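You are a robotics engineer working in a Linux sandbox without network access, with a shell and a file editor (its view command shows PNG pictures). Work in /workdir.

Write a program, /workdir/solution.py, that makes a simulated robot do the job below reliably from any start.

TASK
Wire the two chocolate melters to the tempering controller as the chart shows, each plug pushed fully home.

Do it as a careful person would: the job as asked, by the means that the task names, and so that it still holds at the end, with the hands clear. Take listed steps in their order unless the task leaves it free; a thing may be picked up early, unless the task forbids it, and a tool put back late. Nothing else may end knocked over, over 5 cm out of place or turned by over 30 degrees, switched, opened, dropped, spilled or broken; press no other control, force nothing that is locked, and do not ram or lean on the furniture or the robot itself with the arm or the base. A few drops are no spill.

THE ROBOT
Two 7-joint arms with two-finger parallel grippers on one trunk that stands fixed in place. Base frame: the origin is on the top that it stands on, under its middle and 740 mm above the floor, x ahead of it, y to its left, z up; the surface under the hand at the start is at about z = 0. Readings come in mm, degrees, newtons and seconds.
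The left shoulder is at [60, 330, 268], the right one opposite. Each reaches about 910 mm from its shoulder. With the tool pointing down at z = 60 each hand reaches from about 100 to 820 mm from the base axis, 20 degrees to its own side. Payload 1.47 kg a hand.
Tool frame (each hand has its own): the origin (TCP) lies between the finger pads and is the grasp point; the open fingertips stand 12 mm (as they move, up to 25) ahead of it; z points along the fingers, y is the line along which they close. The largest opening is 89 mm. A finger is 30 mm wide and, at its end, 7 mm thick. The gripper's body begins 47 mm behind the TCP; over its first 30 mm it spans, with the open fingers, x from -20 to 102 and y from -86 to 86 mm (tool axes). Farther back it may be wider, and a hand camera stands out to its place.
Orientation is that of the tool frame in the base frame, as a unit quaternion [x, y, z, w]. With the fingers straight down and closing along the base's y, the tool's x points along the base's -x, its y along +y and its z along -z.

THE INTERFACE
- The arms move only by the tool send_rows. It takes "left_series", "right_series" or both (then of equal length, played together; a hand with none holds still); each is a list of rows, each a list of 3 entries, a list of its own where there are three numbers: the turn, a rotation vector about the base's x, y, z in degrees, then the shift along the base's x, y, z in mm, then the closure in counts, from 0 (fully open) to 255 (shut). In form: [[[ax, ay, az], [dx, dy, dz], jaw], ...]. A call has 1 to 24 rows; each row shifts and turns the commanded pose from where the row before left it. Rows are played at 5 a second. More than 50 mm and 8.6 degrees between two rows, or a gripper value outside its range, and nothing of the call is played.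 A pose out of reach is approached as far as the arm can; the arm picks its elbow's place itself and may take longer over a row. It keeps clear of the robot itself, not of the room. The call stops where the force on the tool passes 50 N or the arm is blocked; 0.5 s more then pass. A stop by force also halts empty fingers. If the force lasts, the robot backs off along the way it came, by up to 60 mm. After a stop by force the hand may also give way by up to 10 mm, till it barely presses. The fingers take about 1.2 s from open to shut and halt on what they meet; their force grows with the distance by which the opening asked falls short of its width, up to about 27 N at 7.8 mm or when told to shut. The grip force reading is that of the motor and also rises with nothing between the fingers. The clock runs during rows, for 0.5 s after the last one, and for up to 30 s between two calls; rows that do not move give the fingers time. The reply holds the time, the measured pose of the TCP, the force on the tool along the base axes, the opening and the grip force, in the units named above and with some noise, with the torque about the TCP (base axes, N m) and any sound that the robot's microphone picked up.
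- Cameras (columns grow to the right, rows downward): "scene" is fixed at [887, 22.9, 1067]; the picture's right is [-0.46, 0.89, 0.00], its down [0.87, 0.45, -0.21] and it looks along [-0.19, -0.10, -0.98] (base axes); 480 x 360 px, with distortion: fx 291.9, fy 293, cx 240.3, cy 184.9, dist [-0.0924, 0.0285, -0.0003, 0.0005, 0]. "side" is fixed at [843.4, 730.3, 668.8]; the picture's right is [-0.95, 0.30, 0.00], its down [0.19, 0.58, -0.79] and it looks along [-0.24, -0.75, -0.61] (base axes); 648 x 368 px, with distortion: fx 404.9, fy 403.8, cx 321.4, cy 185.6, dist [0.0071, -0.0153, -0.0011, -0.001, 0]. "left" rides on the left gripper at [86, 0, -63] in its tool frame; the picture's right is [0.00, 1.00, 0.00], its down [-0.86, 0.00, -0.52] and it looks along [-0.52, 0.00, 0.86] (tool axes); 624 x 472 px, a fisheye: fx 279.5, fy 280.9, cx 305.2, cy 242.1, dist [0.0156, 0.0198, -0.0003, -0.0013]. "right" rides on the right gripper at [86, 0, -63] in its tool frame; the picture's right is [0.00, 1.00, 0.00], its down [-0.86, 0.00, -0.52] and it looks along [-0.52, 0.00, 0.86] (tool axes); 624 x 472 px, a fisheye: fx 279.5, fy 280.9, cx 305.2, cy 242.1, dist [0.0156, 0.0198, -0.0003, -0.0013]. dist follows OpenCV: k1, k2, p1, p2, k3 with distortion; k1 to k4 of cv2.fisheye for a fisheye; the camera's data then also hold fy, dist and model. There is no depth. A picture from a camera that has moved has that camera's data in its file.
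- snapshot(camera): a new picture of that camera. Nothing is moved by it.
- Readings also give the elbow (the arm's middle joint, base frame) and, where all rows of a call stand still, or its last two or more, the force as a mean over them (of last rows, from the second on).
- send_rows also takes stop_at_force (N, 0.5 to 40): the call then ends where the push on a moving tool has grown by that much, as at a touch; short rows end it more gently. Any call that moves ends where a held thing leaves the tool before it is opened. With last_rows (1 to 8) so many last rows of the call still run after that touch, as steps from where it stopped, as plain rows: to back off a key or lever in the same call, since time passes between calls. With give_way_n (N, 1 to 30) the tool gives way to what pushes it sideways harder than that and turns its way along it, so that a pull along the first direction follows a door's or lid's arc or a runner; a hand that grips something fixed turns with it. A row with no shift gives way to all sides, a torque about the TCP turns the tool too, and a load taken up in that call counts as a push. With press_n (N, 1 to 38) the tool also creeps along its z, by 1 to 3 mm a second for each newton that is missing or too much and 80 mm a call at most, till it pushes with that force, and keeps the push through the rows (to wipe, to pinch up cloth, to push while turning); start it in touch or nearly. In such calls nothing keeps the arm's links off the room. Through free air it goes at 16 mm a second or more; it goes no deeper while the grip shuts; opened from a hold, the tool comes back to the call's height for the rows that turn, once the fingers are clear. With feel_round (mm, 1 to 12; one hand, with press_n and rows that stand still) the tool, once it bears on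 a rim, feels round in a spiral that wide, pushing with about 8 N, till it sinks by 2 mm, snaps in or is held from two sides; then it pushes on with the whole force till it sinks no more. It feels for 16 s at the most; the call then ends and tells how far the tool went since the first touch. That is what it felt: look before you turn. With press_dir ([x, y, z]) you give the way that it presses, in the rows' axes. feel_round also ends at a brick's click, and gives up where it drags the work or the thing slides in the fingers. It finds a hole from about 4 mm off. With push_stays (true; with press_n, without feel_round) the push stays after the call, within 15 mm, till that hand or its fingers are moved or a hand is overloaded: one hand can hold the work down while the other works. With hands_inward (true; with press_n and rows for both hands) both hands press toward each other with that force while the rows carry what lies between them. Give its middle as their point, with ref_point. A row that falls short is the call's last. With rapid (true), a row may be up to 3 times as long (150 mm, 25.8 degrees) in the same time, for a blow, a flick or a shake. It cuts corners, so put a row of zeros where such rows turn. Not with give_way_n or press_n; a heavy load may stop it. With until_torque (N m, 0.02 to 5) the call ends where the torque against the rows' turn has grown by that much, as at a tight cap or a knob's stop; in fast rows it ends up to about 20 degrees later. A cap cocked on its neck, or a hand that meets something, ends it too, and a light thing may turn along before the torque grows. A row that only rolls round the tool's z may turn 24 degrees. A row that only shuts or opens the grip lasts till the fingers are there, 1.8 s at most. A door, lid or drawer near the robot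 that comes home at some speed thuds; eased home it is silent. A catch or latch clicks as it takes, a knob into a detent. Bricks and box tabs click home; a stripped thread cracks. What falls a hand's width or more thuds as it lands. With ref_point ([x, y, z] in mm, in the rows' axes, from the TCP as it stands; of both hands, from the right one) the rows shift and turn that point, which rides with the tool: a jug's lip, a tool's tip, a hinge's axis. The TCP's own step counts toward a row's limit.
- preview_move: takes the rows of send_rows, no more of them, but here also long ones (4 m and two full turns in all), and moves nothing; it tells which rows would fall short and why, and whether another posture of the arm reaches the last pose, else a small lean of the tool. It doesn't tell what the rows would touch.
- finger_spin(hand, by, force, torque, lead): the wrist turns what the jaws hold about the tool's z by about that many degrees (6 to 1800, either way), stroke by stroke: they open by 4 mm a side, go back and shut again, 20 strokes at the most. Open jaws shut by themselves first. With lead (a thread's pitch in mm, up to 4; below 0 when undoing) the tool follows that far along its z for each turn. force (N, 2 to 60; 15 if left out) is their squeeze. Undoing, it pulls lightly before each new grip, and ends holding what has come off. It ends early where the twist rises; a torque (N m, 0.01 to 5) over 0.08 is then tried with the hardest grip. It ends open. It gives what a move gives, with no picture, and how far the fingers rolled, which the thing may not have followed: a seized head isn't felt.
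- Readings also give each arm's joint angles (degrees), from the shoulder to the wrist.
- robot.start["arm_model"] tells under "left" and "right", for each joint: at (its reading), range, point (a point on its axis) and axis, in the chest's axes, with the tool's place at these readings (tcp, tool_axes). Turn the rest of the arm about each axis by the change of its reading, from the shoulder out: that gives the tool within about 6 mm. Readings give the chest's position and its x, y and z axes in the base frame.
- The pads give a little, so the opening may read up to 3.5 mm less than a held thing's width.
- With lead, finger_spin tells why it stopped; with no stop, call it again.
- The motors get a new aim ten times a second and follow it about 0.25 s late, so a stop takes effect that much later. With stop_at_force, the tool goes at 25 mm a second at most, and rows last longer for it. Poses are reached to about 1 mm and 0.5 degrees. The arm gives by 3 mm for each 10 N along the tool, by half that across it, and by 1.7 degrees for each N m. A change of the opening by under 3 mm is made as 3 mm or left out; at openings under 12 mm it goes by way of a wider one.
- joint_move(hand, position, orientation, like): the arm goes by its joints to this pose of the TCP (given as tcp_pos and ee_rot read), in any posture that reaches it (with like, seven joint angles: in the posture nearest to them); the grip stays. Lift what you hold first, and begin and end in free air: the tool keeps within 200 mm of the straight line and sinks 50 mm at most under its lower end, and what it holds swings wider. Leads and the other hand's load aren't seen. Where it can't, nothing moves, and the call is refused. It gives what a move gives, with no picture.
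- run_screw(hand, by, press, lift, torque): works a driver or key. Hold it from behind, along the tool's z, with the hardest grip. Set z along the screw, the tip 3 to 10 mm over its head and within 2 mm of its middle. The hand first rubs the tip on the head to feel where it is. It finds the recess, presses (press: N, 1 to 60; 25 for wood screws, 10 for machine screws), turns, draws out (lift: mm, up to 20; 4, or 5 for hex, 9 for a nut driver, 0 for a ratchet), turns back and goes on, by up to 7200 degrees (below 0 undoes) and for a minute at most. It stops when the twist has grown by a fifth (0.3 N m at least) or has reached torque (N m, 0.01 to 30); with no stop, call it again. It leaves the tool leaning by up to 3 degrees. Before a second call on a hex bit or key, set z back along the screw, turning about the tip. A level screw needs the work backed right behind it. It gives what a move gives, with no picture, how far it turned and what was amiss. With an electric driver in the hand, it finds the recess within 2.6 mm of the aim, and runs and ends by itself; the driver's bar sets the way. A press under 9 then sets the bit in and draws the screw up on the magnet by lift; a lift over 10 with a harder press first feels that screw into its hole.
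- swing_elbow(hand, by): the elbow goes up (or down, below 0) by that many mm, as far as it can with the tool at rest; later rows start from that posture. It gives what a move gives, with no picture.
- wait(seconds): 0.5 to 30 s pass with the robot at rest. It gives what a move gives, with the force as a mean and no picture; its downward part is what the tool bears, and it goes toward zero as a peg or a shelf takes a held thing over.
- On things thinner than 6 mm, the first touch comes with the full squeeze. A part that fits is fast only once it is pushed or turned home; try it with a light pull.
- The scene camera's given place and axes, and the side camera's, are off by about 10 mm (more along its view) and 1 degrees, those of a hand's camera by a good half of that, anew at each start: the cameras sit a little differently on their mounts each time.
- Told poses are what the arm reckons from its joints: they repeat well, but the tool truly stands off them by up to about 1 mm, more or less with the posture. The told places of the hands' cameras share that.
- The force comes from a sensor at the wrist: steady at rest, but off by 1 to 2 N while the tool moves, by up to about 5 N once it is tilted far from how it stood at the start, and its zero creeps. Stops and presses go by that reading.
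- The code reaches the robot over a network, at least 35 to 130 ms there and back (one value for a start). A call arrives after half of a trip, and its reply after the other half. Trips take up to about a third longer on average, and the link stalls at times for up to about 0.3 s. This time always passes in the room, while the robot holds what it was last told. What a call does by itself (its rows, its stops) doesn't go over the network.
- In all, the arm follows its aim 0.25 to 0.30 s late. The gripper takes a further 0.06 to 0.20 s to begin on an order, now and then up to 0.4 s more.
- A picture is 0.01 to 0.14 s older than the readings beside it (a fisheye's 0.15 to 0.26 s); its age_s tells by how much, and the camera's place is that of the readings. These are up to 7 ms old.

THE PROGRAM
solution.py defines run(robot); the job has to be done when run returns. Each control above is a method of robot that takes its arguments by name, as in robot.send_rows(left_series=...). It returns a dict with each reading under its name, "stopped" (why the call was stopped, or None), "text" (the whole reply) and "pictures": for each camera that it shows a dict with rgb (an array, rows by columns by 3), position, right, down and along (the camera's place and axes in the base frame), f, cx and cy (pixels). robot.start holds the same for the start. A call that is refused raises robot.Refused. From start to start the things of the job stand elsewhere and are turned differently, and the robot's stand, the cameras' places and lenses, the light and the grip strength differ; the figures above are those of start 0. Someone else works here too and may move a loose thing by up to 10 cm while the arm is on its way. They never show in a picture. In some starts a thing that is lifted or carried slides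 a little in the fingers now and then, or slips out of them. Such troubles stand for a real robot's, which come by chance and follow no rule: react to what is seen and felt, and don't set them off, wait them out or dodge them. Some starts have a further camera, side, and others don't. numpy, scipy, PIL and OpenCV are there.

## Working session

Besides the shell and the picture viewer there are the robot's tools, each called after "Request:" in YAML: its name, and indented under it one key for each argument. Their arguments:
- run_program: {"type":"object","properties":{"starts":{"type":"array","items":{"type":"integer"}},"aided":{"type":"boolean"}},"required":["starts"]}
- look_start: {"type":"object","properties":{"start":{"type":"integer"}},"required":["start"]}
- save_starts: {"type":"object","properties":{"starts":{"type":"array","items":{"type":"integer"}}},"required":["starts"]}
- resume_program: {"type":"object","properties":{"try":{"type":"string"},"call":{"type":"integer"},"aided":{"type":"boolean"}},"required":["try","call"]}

Start 0 reads:
time_s: 0.0
left_tcp_pos: [367.2, 135.5, 381.6]
left_ee_rot: [0.0, 1.0, 0.0, 0.0]
left_wrist_force: [0.0, 0.0, 0.0]
left_torque: [0.0, 0.0, 0.0]
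left_width: 88.8
left_grip_force: 0.1
left_joint angles: [59.8, -23.0, -21.0, 112.5, -8.1, 89.2, -139.5]
left_elbow: [41.1, 400.0, 556.9]
right_tcp_pos: [356.5, -162.8, 325.9]
right_ee_rot: [0.0, 1.0, -0.001, -0.001]
right_wrist_force: [0.0, 0.0, 0.0]
right_torque: [0.0, 0.0, 0.0]
right_width: 88.8
right_grip_force: 0.0
right_joint angles: [60.0, -30.0, -23.3, 126.2, -11.5, 82.0, -138.9]
right_elbow: [26.1, -430.9, 546.1]
chest position: [0.2, 0.0, 268.0]
chest axes: [[1.0, 0.0004, 0.0], [-0.0004, 1.0, 0.0], [0.0, 0.0, 1.0]]
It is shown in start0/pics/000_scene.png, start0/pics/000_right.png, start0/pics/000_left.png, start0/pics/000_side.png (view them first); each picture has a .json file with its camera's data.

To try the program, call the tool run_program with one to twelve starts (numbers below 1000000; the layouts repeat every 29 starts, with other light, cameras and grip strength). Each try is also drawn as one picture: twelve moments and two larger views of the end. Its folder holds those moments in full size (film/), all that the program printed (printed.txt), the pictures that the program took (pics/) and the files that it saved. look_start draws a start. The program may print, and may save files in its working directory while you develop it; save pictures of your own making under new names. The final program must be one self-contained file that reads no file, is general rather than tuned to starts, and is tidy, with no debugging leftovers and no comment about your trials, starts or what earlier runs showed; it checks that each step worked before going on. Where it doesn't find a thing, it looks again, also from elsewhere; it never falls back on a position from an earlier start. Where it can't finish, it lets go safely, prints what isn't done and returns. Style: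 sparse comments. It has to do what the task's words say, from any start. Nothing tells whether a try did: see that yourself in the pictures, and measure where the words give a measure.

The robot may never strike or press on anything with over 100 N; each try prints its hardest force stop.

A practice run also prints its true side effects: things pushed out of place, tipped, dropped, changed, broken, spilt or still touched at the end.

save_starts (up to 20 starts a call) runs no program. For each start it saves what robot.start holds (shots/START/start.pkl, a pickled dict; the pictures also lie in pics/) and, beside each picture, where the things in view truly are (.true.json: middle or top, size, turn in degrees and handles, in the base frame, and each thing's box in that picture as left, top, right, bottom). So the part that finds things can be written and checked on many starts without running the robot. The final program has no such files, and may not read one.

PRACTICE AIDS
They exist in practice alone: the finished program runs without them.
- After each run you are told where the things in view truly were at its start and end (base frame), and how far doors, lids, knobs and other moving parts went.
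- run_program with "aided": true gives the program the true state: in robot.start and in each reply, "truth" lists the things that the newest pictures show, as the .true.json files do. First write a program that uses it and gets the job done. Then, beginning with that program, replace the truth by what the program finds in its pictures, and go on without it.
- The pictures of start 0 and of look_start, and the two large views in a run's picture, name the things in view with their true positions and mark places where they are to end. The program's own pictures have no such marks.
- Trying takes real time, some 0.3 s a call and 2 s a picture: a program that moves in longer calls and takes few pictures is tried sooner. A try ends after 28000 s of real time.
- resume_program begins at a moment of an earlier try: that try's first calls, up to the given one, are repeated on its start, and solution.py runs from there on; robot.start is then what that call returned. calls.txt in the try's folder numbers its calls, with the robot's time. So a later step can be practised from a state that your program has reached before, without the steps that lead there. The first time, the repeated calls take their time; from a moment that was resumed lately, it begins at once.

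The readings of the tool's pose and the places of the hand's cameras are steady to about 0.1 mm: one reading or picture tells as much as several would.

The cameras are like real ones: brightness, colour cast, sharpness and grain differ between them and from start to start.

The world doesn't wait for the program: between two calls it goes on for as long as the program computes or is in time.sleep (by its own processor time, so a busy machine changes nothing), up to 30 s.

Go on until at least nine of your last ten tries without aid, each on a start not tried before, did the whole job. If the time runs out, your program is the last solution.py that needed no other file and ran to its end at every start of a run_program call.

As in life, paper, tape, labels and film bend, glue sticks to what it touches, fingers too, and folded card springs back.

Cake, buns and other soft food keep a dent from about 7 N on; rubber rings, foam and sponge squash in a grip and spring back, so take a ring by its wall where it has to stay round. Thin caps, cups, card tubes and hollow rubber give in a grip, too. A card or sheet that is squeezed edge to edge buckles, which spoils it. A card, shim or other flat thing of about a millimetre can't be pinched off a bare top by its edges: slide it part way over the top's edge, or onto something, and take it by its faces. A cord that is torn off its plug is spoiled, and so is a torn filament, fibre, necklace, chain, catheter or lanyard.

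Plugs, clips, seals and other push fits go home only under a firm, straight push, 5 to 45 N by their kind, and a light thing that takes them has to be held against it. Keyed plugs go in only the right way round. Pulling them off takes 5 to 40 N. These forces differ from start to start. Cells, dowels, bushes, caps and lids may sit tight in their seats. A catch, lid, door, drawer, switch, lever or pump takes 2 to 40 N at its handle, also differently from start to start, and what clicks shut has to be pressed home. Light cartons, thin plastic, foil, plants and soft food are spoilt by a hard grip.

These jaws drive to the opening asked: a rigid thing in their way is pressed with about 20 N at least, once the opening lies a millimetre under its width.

```bash
cd /workdir; ls -laR . | head -60; for f in start0/pics/*.json; do echo $f; cat $f; echo; done; nproc; free -g; python3 -c "import cv2, scipy, numpy, sys; print(sys.version, cv2.__version__, scipy.__version__, numpy.__version__)"
```

```text
.:
total 16
drwxr-xr-x  4 agent agent 4096 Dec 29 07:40 .
drwxr-xr-x 22 root  root  4096 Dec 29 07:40 ..
drwxr-xr-x  2 agent agent 4096 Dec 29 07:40 pics
drwxr-xr-x  3 agent agent 4096 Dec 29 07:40 start0

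./pics:
total 8
drwxr-xr-x 2 agent agent 4096 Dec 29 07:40 .
drwxr-xr-x 4 agent agent 4096 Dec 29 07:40 ..

./start0:
total 12
drwxr-xr-x 3 agent agent 4096 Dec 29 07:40 .
drwxr-xr-x 4 agent agent 4096 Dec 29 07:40 ..
drwxr-xr-x 2 agent agent 4096 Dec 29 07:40 pics

./start0/pics:
total 1492
drwxr-xr-x 2 agent agent   4096 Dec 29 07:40 .
drwxr-xr-x 3 agent agent   4096 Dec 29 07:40 ..
-rw-r--r-- 1 agent agent    270 Jan  1  1970 000_left.json
-rw-r--r-- 1 agent agent 435930 Jan  1  1970 000_left.png
-rw-r--r-- 1 agent agent    270 Jan  1  1970 000_right.json
-rw-r--r-- 1 agent agent 417601 Jan  1  1970 000_right.png
-rw-r--r-- 1 agent agent    273 Jan  1  1970 000_scene.json
-rw-r--r-- 1 agent agent 277711 Jan  1  1970 000_scene.png
-rw-r--r-- 1 agent agent    272 Jan  1  1970 000_side.json
-rw-r--r-- 1 agent agent 368491 Jan  1  1970 000_side.png
start0/pics/000_left.json
{"position": [281.1, 135.5, 444.8], "right": [-0.0002, 1.0, 0.0012], "down": [0.8564, -0.0004, 0.5164], "along": [0.5164, 0.0011, -0.8564], "f": 279.5, "cx": 305.2, "cy": 242.1, "fy": 280.9, "dist": [0.0156, 0.0198, -0.0003, -0.0013], "model": "fisheye", "age_s": 0.189}
start0/pics/000_right.json
{"position": [270.8, -162.5, 388.1], "right": [-0.0003, 1.0, -0.0003], "down": [0.8574, 0.0003, 0.5148], "along": [0.5148, -0.0001, -0.8574], "f": 279.5, "cx": 305.2, "cy": 242.1, "fy": 280.9, "dist": [0.0156, 0.0198, -0.0003, -0.0013], "model": "fisheye", "age_s": 0.2}
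start0/pics/000_scene.json
{"position": [887.0, 22.9, 1067.0], "right": [-0.4561, 0.8899, 0.0], "down": [0.8704, 0.4461, -0.2083], "along": [-0.1854, -0.095, -0.9781], "f": 291.9, "cx": 240.3, "cy": 184.9, "fy": 293.0, "dist": [-0.0924, 0.0285, -0.0003, 0.0005, 0], "model": "radial", "age_s": 0.071}
start0/pics/000_side.json
{"position": [843.4, 730.3, 668.8], "right": [-0.9524, 0.3049, 0.0], "down": [0.186, 0.581, -0.7924], "along": [-0.2416, -0.7546, -0.6101], "f": 404.9, "cx": 321.4, "cy": 185.6, "fy": 403.8, "dist": [0.0071, -0.0153, -0.0011, -0.001, 0], "model": "radial", "age_s": 0.096}
2
               total        used        free      shared  buff/cache   available
Mem:               3           0           3           0           0           3
Swap:              0           0           0
3.13.15 (main, Aug  5 2026, 12:25:43) [GCC 15.3.0] 4.12.0 1.16.1 2.3.5
```

View /workdir/start0/pics/000_scene.png

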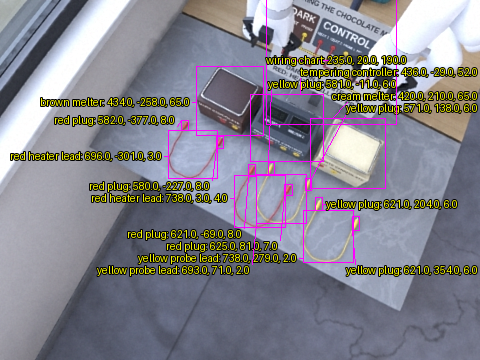

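View /workdir/start0/pics/000_right.png

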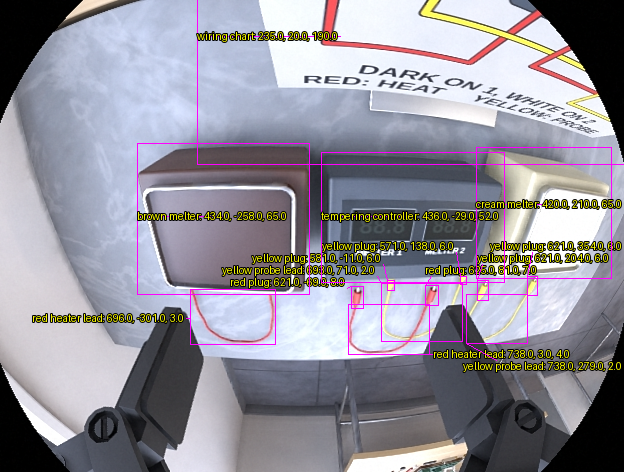

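View /workdir/start0/pics/000_left.png

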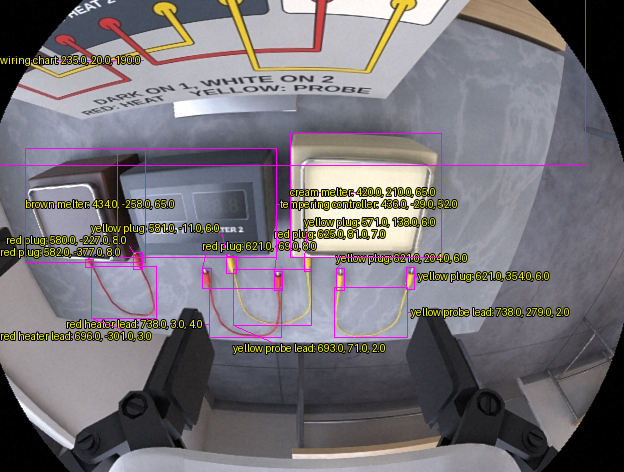

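View /workdir/start0/pics/000_side.png

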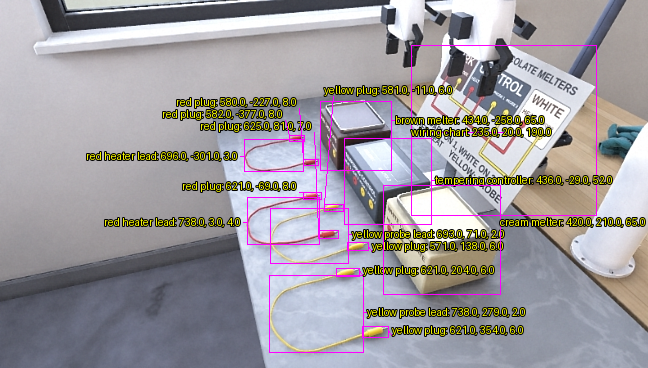

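Request:
save_starts:
  starts: [0,1,2,3,4,5,6,7,8,9,10,11,12,13,14,15,16,17,18,19]

```text
shots/0: start.pkl, pics/000_scene.true.json, pics/000_right.true.json, pics/000_left.true.json, pics/000_side.true.json
shots/1: start.pkl, pics/000_scene.true.json, pics/000_right.true.json, pics/000_left.true.json, pics/000_side.true.json
shots/2: start.pkl, pics/000_scene.true.json, pics/000_right.true.json, pics/000_left.true.json, pics/000_side.true.json
shots/3: start.pkl, pics/000_scene.true.json, pics/000_right.true.json, pics/000_left.true.json, pics/000_side.true.json
shots/4: start.pkl, pics/000_scene.true.json, pics/000_right.true.json, pics/000_left.true.json, pics/000_side.true.json
shots/5: start.pkl, pics/000_scene.true.json, pics/000_right.true.json, pics/000_left.true.json, pics/000_side.true.json
shots/6: start.pkl, pics/000_scene.true.json, pics/000_right.true.json, pics/000_left.true.json, pics/000_side.true.json
shots/7: start.pkl, pics/000_scene.true.json, pics/000_right.true.json, pics/000_left.true.json, pics/000_side.true.json
shots/8: start.pkl, pics/000_scene.true.json, pics/000_right.true.json, pics/000_left.true.json, pics/000_side.true.json
shots/9: start.pkl, pics/000_scene.true.json, pics/000_right.true.json, pics/000_left.true.json, pics/000_side.true.json
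shots/10: start.pkl, pics/000_scene.true.json, pics/000_right.true.json, pics/000_left.true.json, pics/000_side.true.json
shots/11: start.pkl, pics/000_scene.true.json, pics/000_right.true.json, pics/000_left.true.json, pics/000_side.true.json
shots/12: start.pkl, pics/000_scene.true.json, pics/000_right.true.json, pics/000_left.true.json, pics/000_side.true.json
shots/13: start.pkl, pics/000_scene.true.json, pics/000_right.true.json, pics/000_left.true.json, pics/000_side.true.json
shots/14: start.pkl, pics/000_scene.true.json, pics/000_right.true.json, pics/000_left.true.json, pics/000_side.true.json
shots/15: start.pkl, pics/000_scene.true.json, pics/000_right.true.json, pics/000_left.true.json, pics/000_side.true.json
shots/16: start.pkl, pics/000_scene.true.json, pics/000_right.true.json, pics/000_left.true.json, pics/000_side.true.json
shots/17: start.pkl, pics/000_scene.true.json, pics/000_right.true.json, pics/000_left.true.json, pics/000_side.true.json
shots/18: start.pkl, pics/000_scene.true.json, pics/000_right.true.json, pics/000_left.true.json, pics/000_side.true.json
shots/19: start.pkl, pics/000_scene.true.json, pics/000_right.true.json, pics/000_left.true.json, pics/000_side.true.json
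```

Request:
save_starts:
  starts: [20,21,22,23,24,25,26,27,28]

```text
shots/20: start.pkl, pics/000_scene.true.json, pics/000_right.true.json, pics/000_left.true.json, pics/000_side.true.json
shots/21: start.pkl, pics/000_scene.true.json, pics/000_right.true.json, pics/000_left.true.json, pics/000_side.true.json
shots/22: start.pkl, pics/000_scene.true.json, pics/000_right.true.json, pics/000_left.true.json, pics/000_side.true.json
shots/23: start.pkl, pics/000_scene.true.json, pics/000_right.true.json, pics/000_left.true.json, pics/000_side.true.json
shots/24: start.pkl, pics/000_scene.true.json, pics/000_right.true.json, pics/000_left.true.json, pics/000_side.true.json
shots/25: start.pkl, pics/000_scene.true.json, pics/000_right.true.json, pics/000_left.true.json, pics/000_side.true.json
shots/26: start.pkl, pics/000_scene.true.json, pics/000_right.true.json, pics/000_left.true.json, pics/000_side.true.json
shots/27: start.pkl, pics/000_scene.true.json, pics/000_right.true.json, pics/000_left.true.json, pics/000_side.true.json
shots/28: start.pkl, pics/000_scene.true.json, pics/000_right.true.json, pics/000_left.true.json, pics/000_side.true.json
```

```bash
cd /workdir; ls -R shots/0; cat shots/0/pics/000_scene.true.json; python3 -c "
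import pickle
s=pickle.load(open('shots/0/start.pkl','rb'))
for k,v in s.items():
    if k=='pictures':
        for c,p in v.items():
            print(c,{a:(b if a!='rgb' else b.shape) for a,b in p.items()})
    else: print(k,repr(v))
"
```

```text
shots/0:
pics
start.pkl

shots/0/pics:
000_left.json
000_left.png
000_left.true.json
000_right.json
000_right.png
000_right.true.json
000_scene.json
000_scene.png
000_scene.true.json
000_side.json
000_side.png
000_side.true.json
{"time_s": 0.0, "things": [{"name": "red heater lead", "centre": [738.0, 3.0, 4.0], "corners": [[646.0, 80.0, 7.0], [643.0, -70.0, 7.0], [789.0, -45.0, 2.0], [787.0, 53.0, 5.0]], "top_z": 7.0, "box": [234, 175, 285, 227]}, {"name": "red plug", "centre": [621.0, -69.0, 8.0], "size": [15.0, 15.0, 48.0], "yaw": 89.0, "tilt": 90, "foot_top_z": [0.0, 15.0], "box": [248, 164, 255, 176]}, {"name": "red plug", "centre": [625.0, 81.0, 7.0], "size": [15.0, 15.0, 48.0], "yaw": 88.0, "tilt": 90, "foot_top_z": [-1.0, 16.0], "box": [284, 184, 292, 195]}, {"name": "yellow probe lead", "centre": [738.0, 279.0, 2.0], "corners": [[645.0, 354.0, 6.0], [645.0, 204.0, 6.0], [780.0, 222.0, 2.0], [776.0, 339.0, 2.0]], "top_z": 6.0, "box": [303, 210, 353, 262]}, {"name": "yellow plug", "centre": [621.0, 204.0, 6.0], "size": [12.0, 12.0, 52.0], "yaw": 90.0, "tilt": 90, "foot_top_z": [0.0, 13.0], "box": [315, 197, 322, 210]}, {"name": "yellow plug", "centre": [621.0, 354.0, 6.0], "size": [12.0, 12.0, 52.0], "yaw": 90.0, "tilt": 90, "foot_top_z": [0.0, 13.0], "box": [352, 216, 359, 230]}, {"name": "red heater lead", "centre": [696.0, -301.0, 3.0], "corners": [[602.0, -227.0, 7.0], [603.0, -377.0, 7.0], [744.0, -351.0, 2.0], [743.0, -248.0, 2.0]], "top_z": 7.0, "box": [168, 130, 217, 178]}, {"name": "red plug", "centre": [582.0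, -377.0, 8.0], "size": [15.0, 15.0, 48.0], "yaw": 91.0, "tilt": 90, "foot_top_z": [0.0, 15.0], "box": [181, 120, 188, 130]}, {"name": "red plug", "centre": [580.0, -227.0, 8.0], "size": [15.0, 15.0, 48.0], "yaw": 91.0, "tilt": 90, "foot_top_z": [0.0, 15.0], "box": [216, 136, 223, 148]}, {"name": "yellow probe lead", "centre": [693.0, 71.0, 2.0], "corners": [[595.0, 140.0, 6.0], [605.0, -10.0, 6.0], [739.0, 16.0, 2.0], [727.0, 132.0, 2.0]], "top_z": 6.0, "box": [256, 174, 306, 223]}, {"name": "yellow plug", "centre": [581.0, -11.0, 6.0], "size": [12.0, 12.0, 52.0], "yaw": 94.0, "tilt": 90, "foot_top_z": [0.0, 13.0], "box": [268, 162, 274, 174]}, {"name": "yellow plug", "centre": [571.0, 138.0, 6.0], "size": [12.0, 12.0, 52.0], "yaw": 94.0, "tilt": 90, "foot_top_z": [0.0, 13.0], "box": [305, 178, 311, 190]}, {"name": "wiring chart", "centre": [235.0, 20.0, 190.0], "size": [420.0, 142.0, 379.0], "yaw": 90.0, "tilt": 0, "foot_top_z": [0.0, 379.0], "box": [266, -7, 396, 124]}, {"name": "brown melter", "centre": [434.0, -258.0, 65.0], "size": [190.0, 160.0, 129.0], "yaw": 88.0, "tilt": 0, "foot_top_z": [0.0, 129.0], "box": [196, 66, 263, 135]}, {"name": "tempering controller", "centre": [436.0, -29.0, 52.0], "size": [220.0, 140.0, 103.0], "yaw": 91.0, "tilt": 0, "foot_top_z": [0.0, 103.0], "box": [250, 94, 323, 161]}, {"name": "cream melter", "centre": [420.0, 210.0, 65.0], "size": [190.0, 160.0, 129.0], "yaw": 90.0, "tilt": 0, "foot_top_z": [0.0, 129.0], "box": [310, 118, 385, 188]}]}stopped None
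text 'time_s: 0.0\nleft_tcp_pos: [367.2, 135.5, 381.6]\nleft_ee_rot: [0.0, 1.0, 0.0, 0.0]\nleft_wrist_force: [0.0, 0.0, 0.0]\nleft_torque: [0.0, 0.0, 0.0]\nleft_width: 88.8\nleft_grip_force: 0.1\nleft_joint angles: [59.8, -23.0, -21.0, 112.5, -8.1, 89.2, -139.5]\nleft_elbow: [41.1, 400.0, 556.9]\nright_tcp_pos: [356.5, -162.8, 325.9]\nright_ee_rot: [0.0, 1.0, -0.001, -0.001]\nright_wrist_force: [0.0, 0.0, 0.0]\nright_torque: [0.0, 0.0, 0.0]\nright_width: 88.8\nright_grip_force: 0.0\nright_joint angles: [60.0, -30.0, -23.3, 126.2, -11.5, 82.0, -138.9]\nright_elbow: [26.1, -430.9, 546.1]\nchest position: [0.2, 0.0, 268.0]\nchest axes: [[1.0, 0.0004, 0.0], [-0.0004, 1.0, 0.0], [0.0, 0.0, 1.0]]'
time_s 0.0
left_tcp_pos [367.2, 135.5, 381.6]
left_ee_rot [0.0, 1.0, 0.0, 0.0]
left_wrist_force [0.0, 0.0, 0.0]
left_torque [0.0, 0.0, 0.0]
left_width 88.8
left_grip_force 0.1
left_joint angles [59.8, -23.0, -21.0, 112.5, -8.1, 89.2, -139.5]
left_elbow [41.1, 400.0, 556.9]
right_tcp_pos [356.5, -162.8, 325.9]
right_ee_rot [0.0, 1.0, -0.001, -0.001]
right_wrist_force [0.0, 0.0, 0.0]
right_torque [0.0, 0.0, 0.0]
right_width 88.8
right_grip_force 0.0
right_joint angles [60.0, -30.0, -23.3, 126.2, -11.5, 82.0, -138.9]
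right_elbow [26.1, -430.9, 546.1]
chest position [0.2, 0.0, 268.0]
chest axes [[1.0, 0.0004, 0.0], [-0.0004, 1.0, 0.0], [0.0, 0.0, 1.0]]
scene {'position': array([ 887. ,   22.9, 1067. ]), 'right': array([-0.4561,  0.8899,  0.    ]), 'down': array([ 0.8704,  0.4461, -0.2083]), 'along': array([-0.1854, -0.095 , -0.9781]), 'f': 291.9, 'cx': 240.3, 'cy': 184.9, 'fy': 293.0, 'dist': array([-0.0924,  0.0285, -0.0003,  0.0005,  0.    ]), 'model': 'radial', 'age_s': 0.071, 'rgb': (360, 480, 3)}
right {'position': array([ 270.8, -162.5,  388.1]), 'right': array([-3.e-04,  1.e+00, -3.e-04]), 'down': array([8.574e-01, 3.000e-04, 5.148e-01]), 'along': array([ 5.148e-01, -1.000e-04, -8.574e-01]), 'f': 279.5, 'cx': 305.2, 'cy': 242.1, 'fy': 280.9, 'dist': array([ 0.0156,  0.0198, -0.0003, -0.0013]), 'model': 'fisheye', 'age_s': 0.2, 'rgb': (472, 624, 3)}
left {'position': array([281.1, 135.5, 444.8]), 'right': array([-2.0e-04,  1.0e+00,  1.2e-03]), 'down': array([ 8.564e-01, -4.000e-04,  5.164e-01]), 'along': array([ 0.5164,  0.0011, -0.8564]), 'f': 279.5, 'cx': 305.2, 'cy': 242.1, 'fy': 280.9, 'dist': array([ 0.0156,  0.0198, -0.0003, -0.0013]), 'model': 'fisheye', 'age_s': 0.189, 'rgb': (472, 624, 3)}
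side {'position': array([843.4, 730.3, 668.8]), 'right': array([-0.9524,  0.3049,  0.    ]), 'down': array([ 0.186 ,  0.581 , -0.7924]), 'along': array([-0.2416, -0.7546, -0.6101]), 'f': 404.9, 'cx': 321.4, 'cy': 185.6, 'fy': 403.8, 'dist': array([ 0.0071, -0.0153, -0.0011, -0.001 ,  0.    ]), 'model': 'radial', 'age_s': 0.096, 'rgb': (368, 648, 3)}
arm_model {'left': {'at': [59.81, -23.04, -20.97, 112.52, -8.07, 89.17, -139.48], 'range': [[-175.0, 175.0], [-116.0, 118.0], [-175.0, 175.0], [-3.0, 181.0], [-175.0, 175.0], [-95.0, 178.0], [-175.0, 175.0]], 'point': [[60.0, 330.0, 0.0], [60.0, 330.0, 0.0], [2.3, 429.1, 269.7], [41.3, 399.6, 288.8], [309.6, 184.6, 360.5], [309.6, 184.6, 360.5], [367.3, 135.3, 263.4]], 'axis': [[0.0, 0.0, -1.0], [0.8644, 0.5028, 0.0], [0.1968, -0.3383, -0.9202], [0.6416, 0.7542, -0.1401], [-0.7602, 0.6495, 0.0149], [0.6496, 0.7603, 0.0002], [0.0001, -0.0004, 1.0]], 'slides': [False, False, False, False, False, False, False], 'tcp': [367.3, 135.4, 113.7], 'tool_axes': [[-1.0, -0.0001, 0.0002], [-0.0001, 1.0, 0.0004], [-0.0001, 0.0004, -1.0]]}, 'right': {'at': [59.97, -29.98, -23.33, 126.19, -11.51, 82.0, -138.87], 'range': [[-175.0, 175.0], [-116.0, 118.0], [-175.0, 175.0], [-3.0, 181.0], [-175.0, 175.0], [-95.0, 178.0], [-175.0, 175.0]], 'point': [[60.0, -330.0, 0.0], [60.0, -330.0, 0.0], [-13.3, -456.7, 253.8], [25.6, -431.0, 277.9], [299.3, -212.6, 304.7], [299.3, -212.6, 304.7], [356.4, -162.7, 207.6]], 'axis': [[0.0, 0.0, 1.0], [-0.8658, 0.5004, 0.0], [-0.25, -0.4326, 0.8662], [-0.6233, 0.7565, 0.1979], [0.7456, 0.6512, -0.1412], [-0.6578, 0.7532, 0.0004], [-0.0018, -0.001, -1.0]], 'slides': [False, False, False, False, False, False, False], 'tcp': [356.1, -162.8, 57.8], 'tool_axes': [[-1.0, -0.0001, 0.0018], [-0.0001, 1.0, -0.001], [-0.0018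, -0.001, -1.0]]}}
```

```bash
cd /workdir; mkdir -p dev tmp; cat > dev/mont.py <<'E'
import sys, cv2, numpy as np
def mont(files, out, cols=2, scale=1.0):
    ims=[cv2.imread(f) for f in files]
    ims=[cv2.resize(i,None,fx=scale,fy=scale,interpolation=cv2.INTER_CUBIC if scale>1 else cv2.INTER_AREA) for i in ims]
    h=max(i.shape[0] for i in ims); w=max(i.shape[1] for i in ims)
    rows=(len(ims)+cols-1)//cols
    M=np.zeros((rows*h,cols*w,3),np.uint8)
    for k,i in enumerate(ims):
        M[(k//cols)*h:(k//cols)*h+i.shape[0],(k%cols)*w:(k%cols)*w+i.shape[1]]=i
    cv2.imwrite(out,M)
if __name__=='__main__':
    mont(sys.argv[4:],sys.argv[1],int(sys.argv[2]),float(sys.argv[3]))
E
python3 dev/mont.py tmp/m.png 2 1.5 shots/0/pics/000_{scene,side,left,right}.png
python3 - <<'E'
import json,pickle
for s in range(29):
    t=json.load(open(f'/workdir/shots/{s}/pics/000_scene.true.json'))['things']
    st=pickle.load(open(f'/workdir/shots/{s}/start.pkl','rb'))
    print(s,'cams',[k for k in('scene','side','left','right') if k in st], st['left_tcp_pos'],st['right_tcp_pos'],st['chest position'],st['chest axes'][0], st['scene']['position'])
    print('   ',' | '.join(f"{x['name'][:5]} {[int(v) for v in x['centre']]} {x['yaw']:.0f} {[int(v) for v in x['size']]}" for x in t if 'plug' not in x['name'] and 'lead' not in x['name']))
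    print('   ',' | '.join(f"{x['name'][:1]} {[int(v) for v in x['centre']]} {x['yaw']:.0f}" for x in t if 'plug' in x['name']))
E
```

```text
Traceback (most recent call last):
  File "<stdin>", line 5, in <module>
KeyError: 'scene'
```

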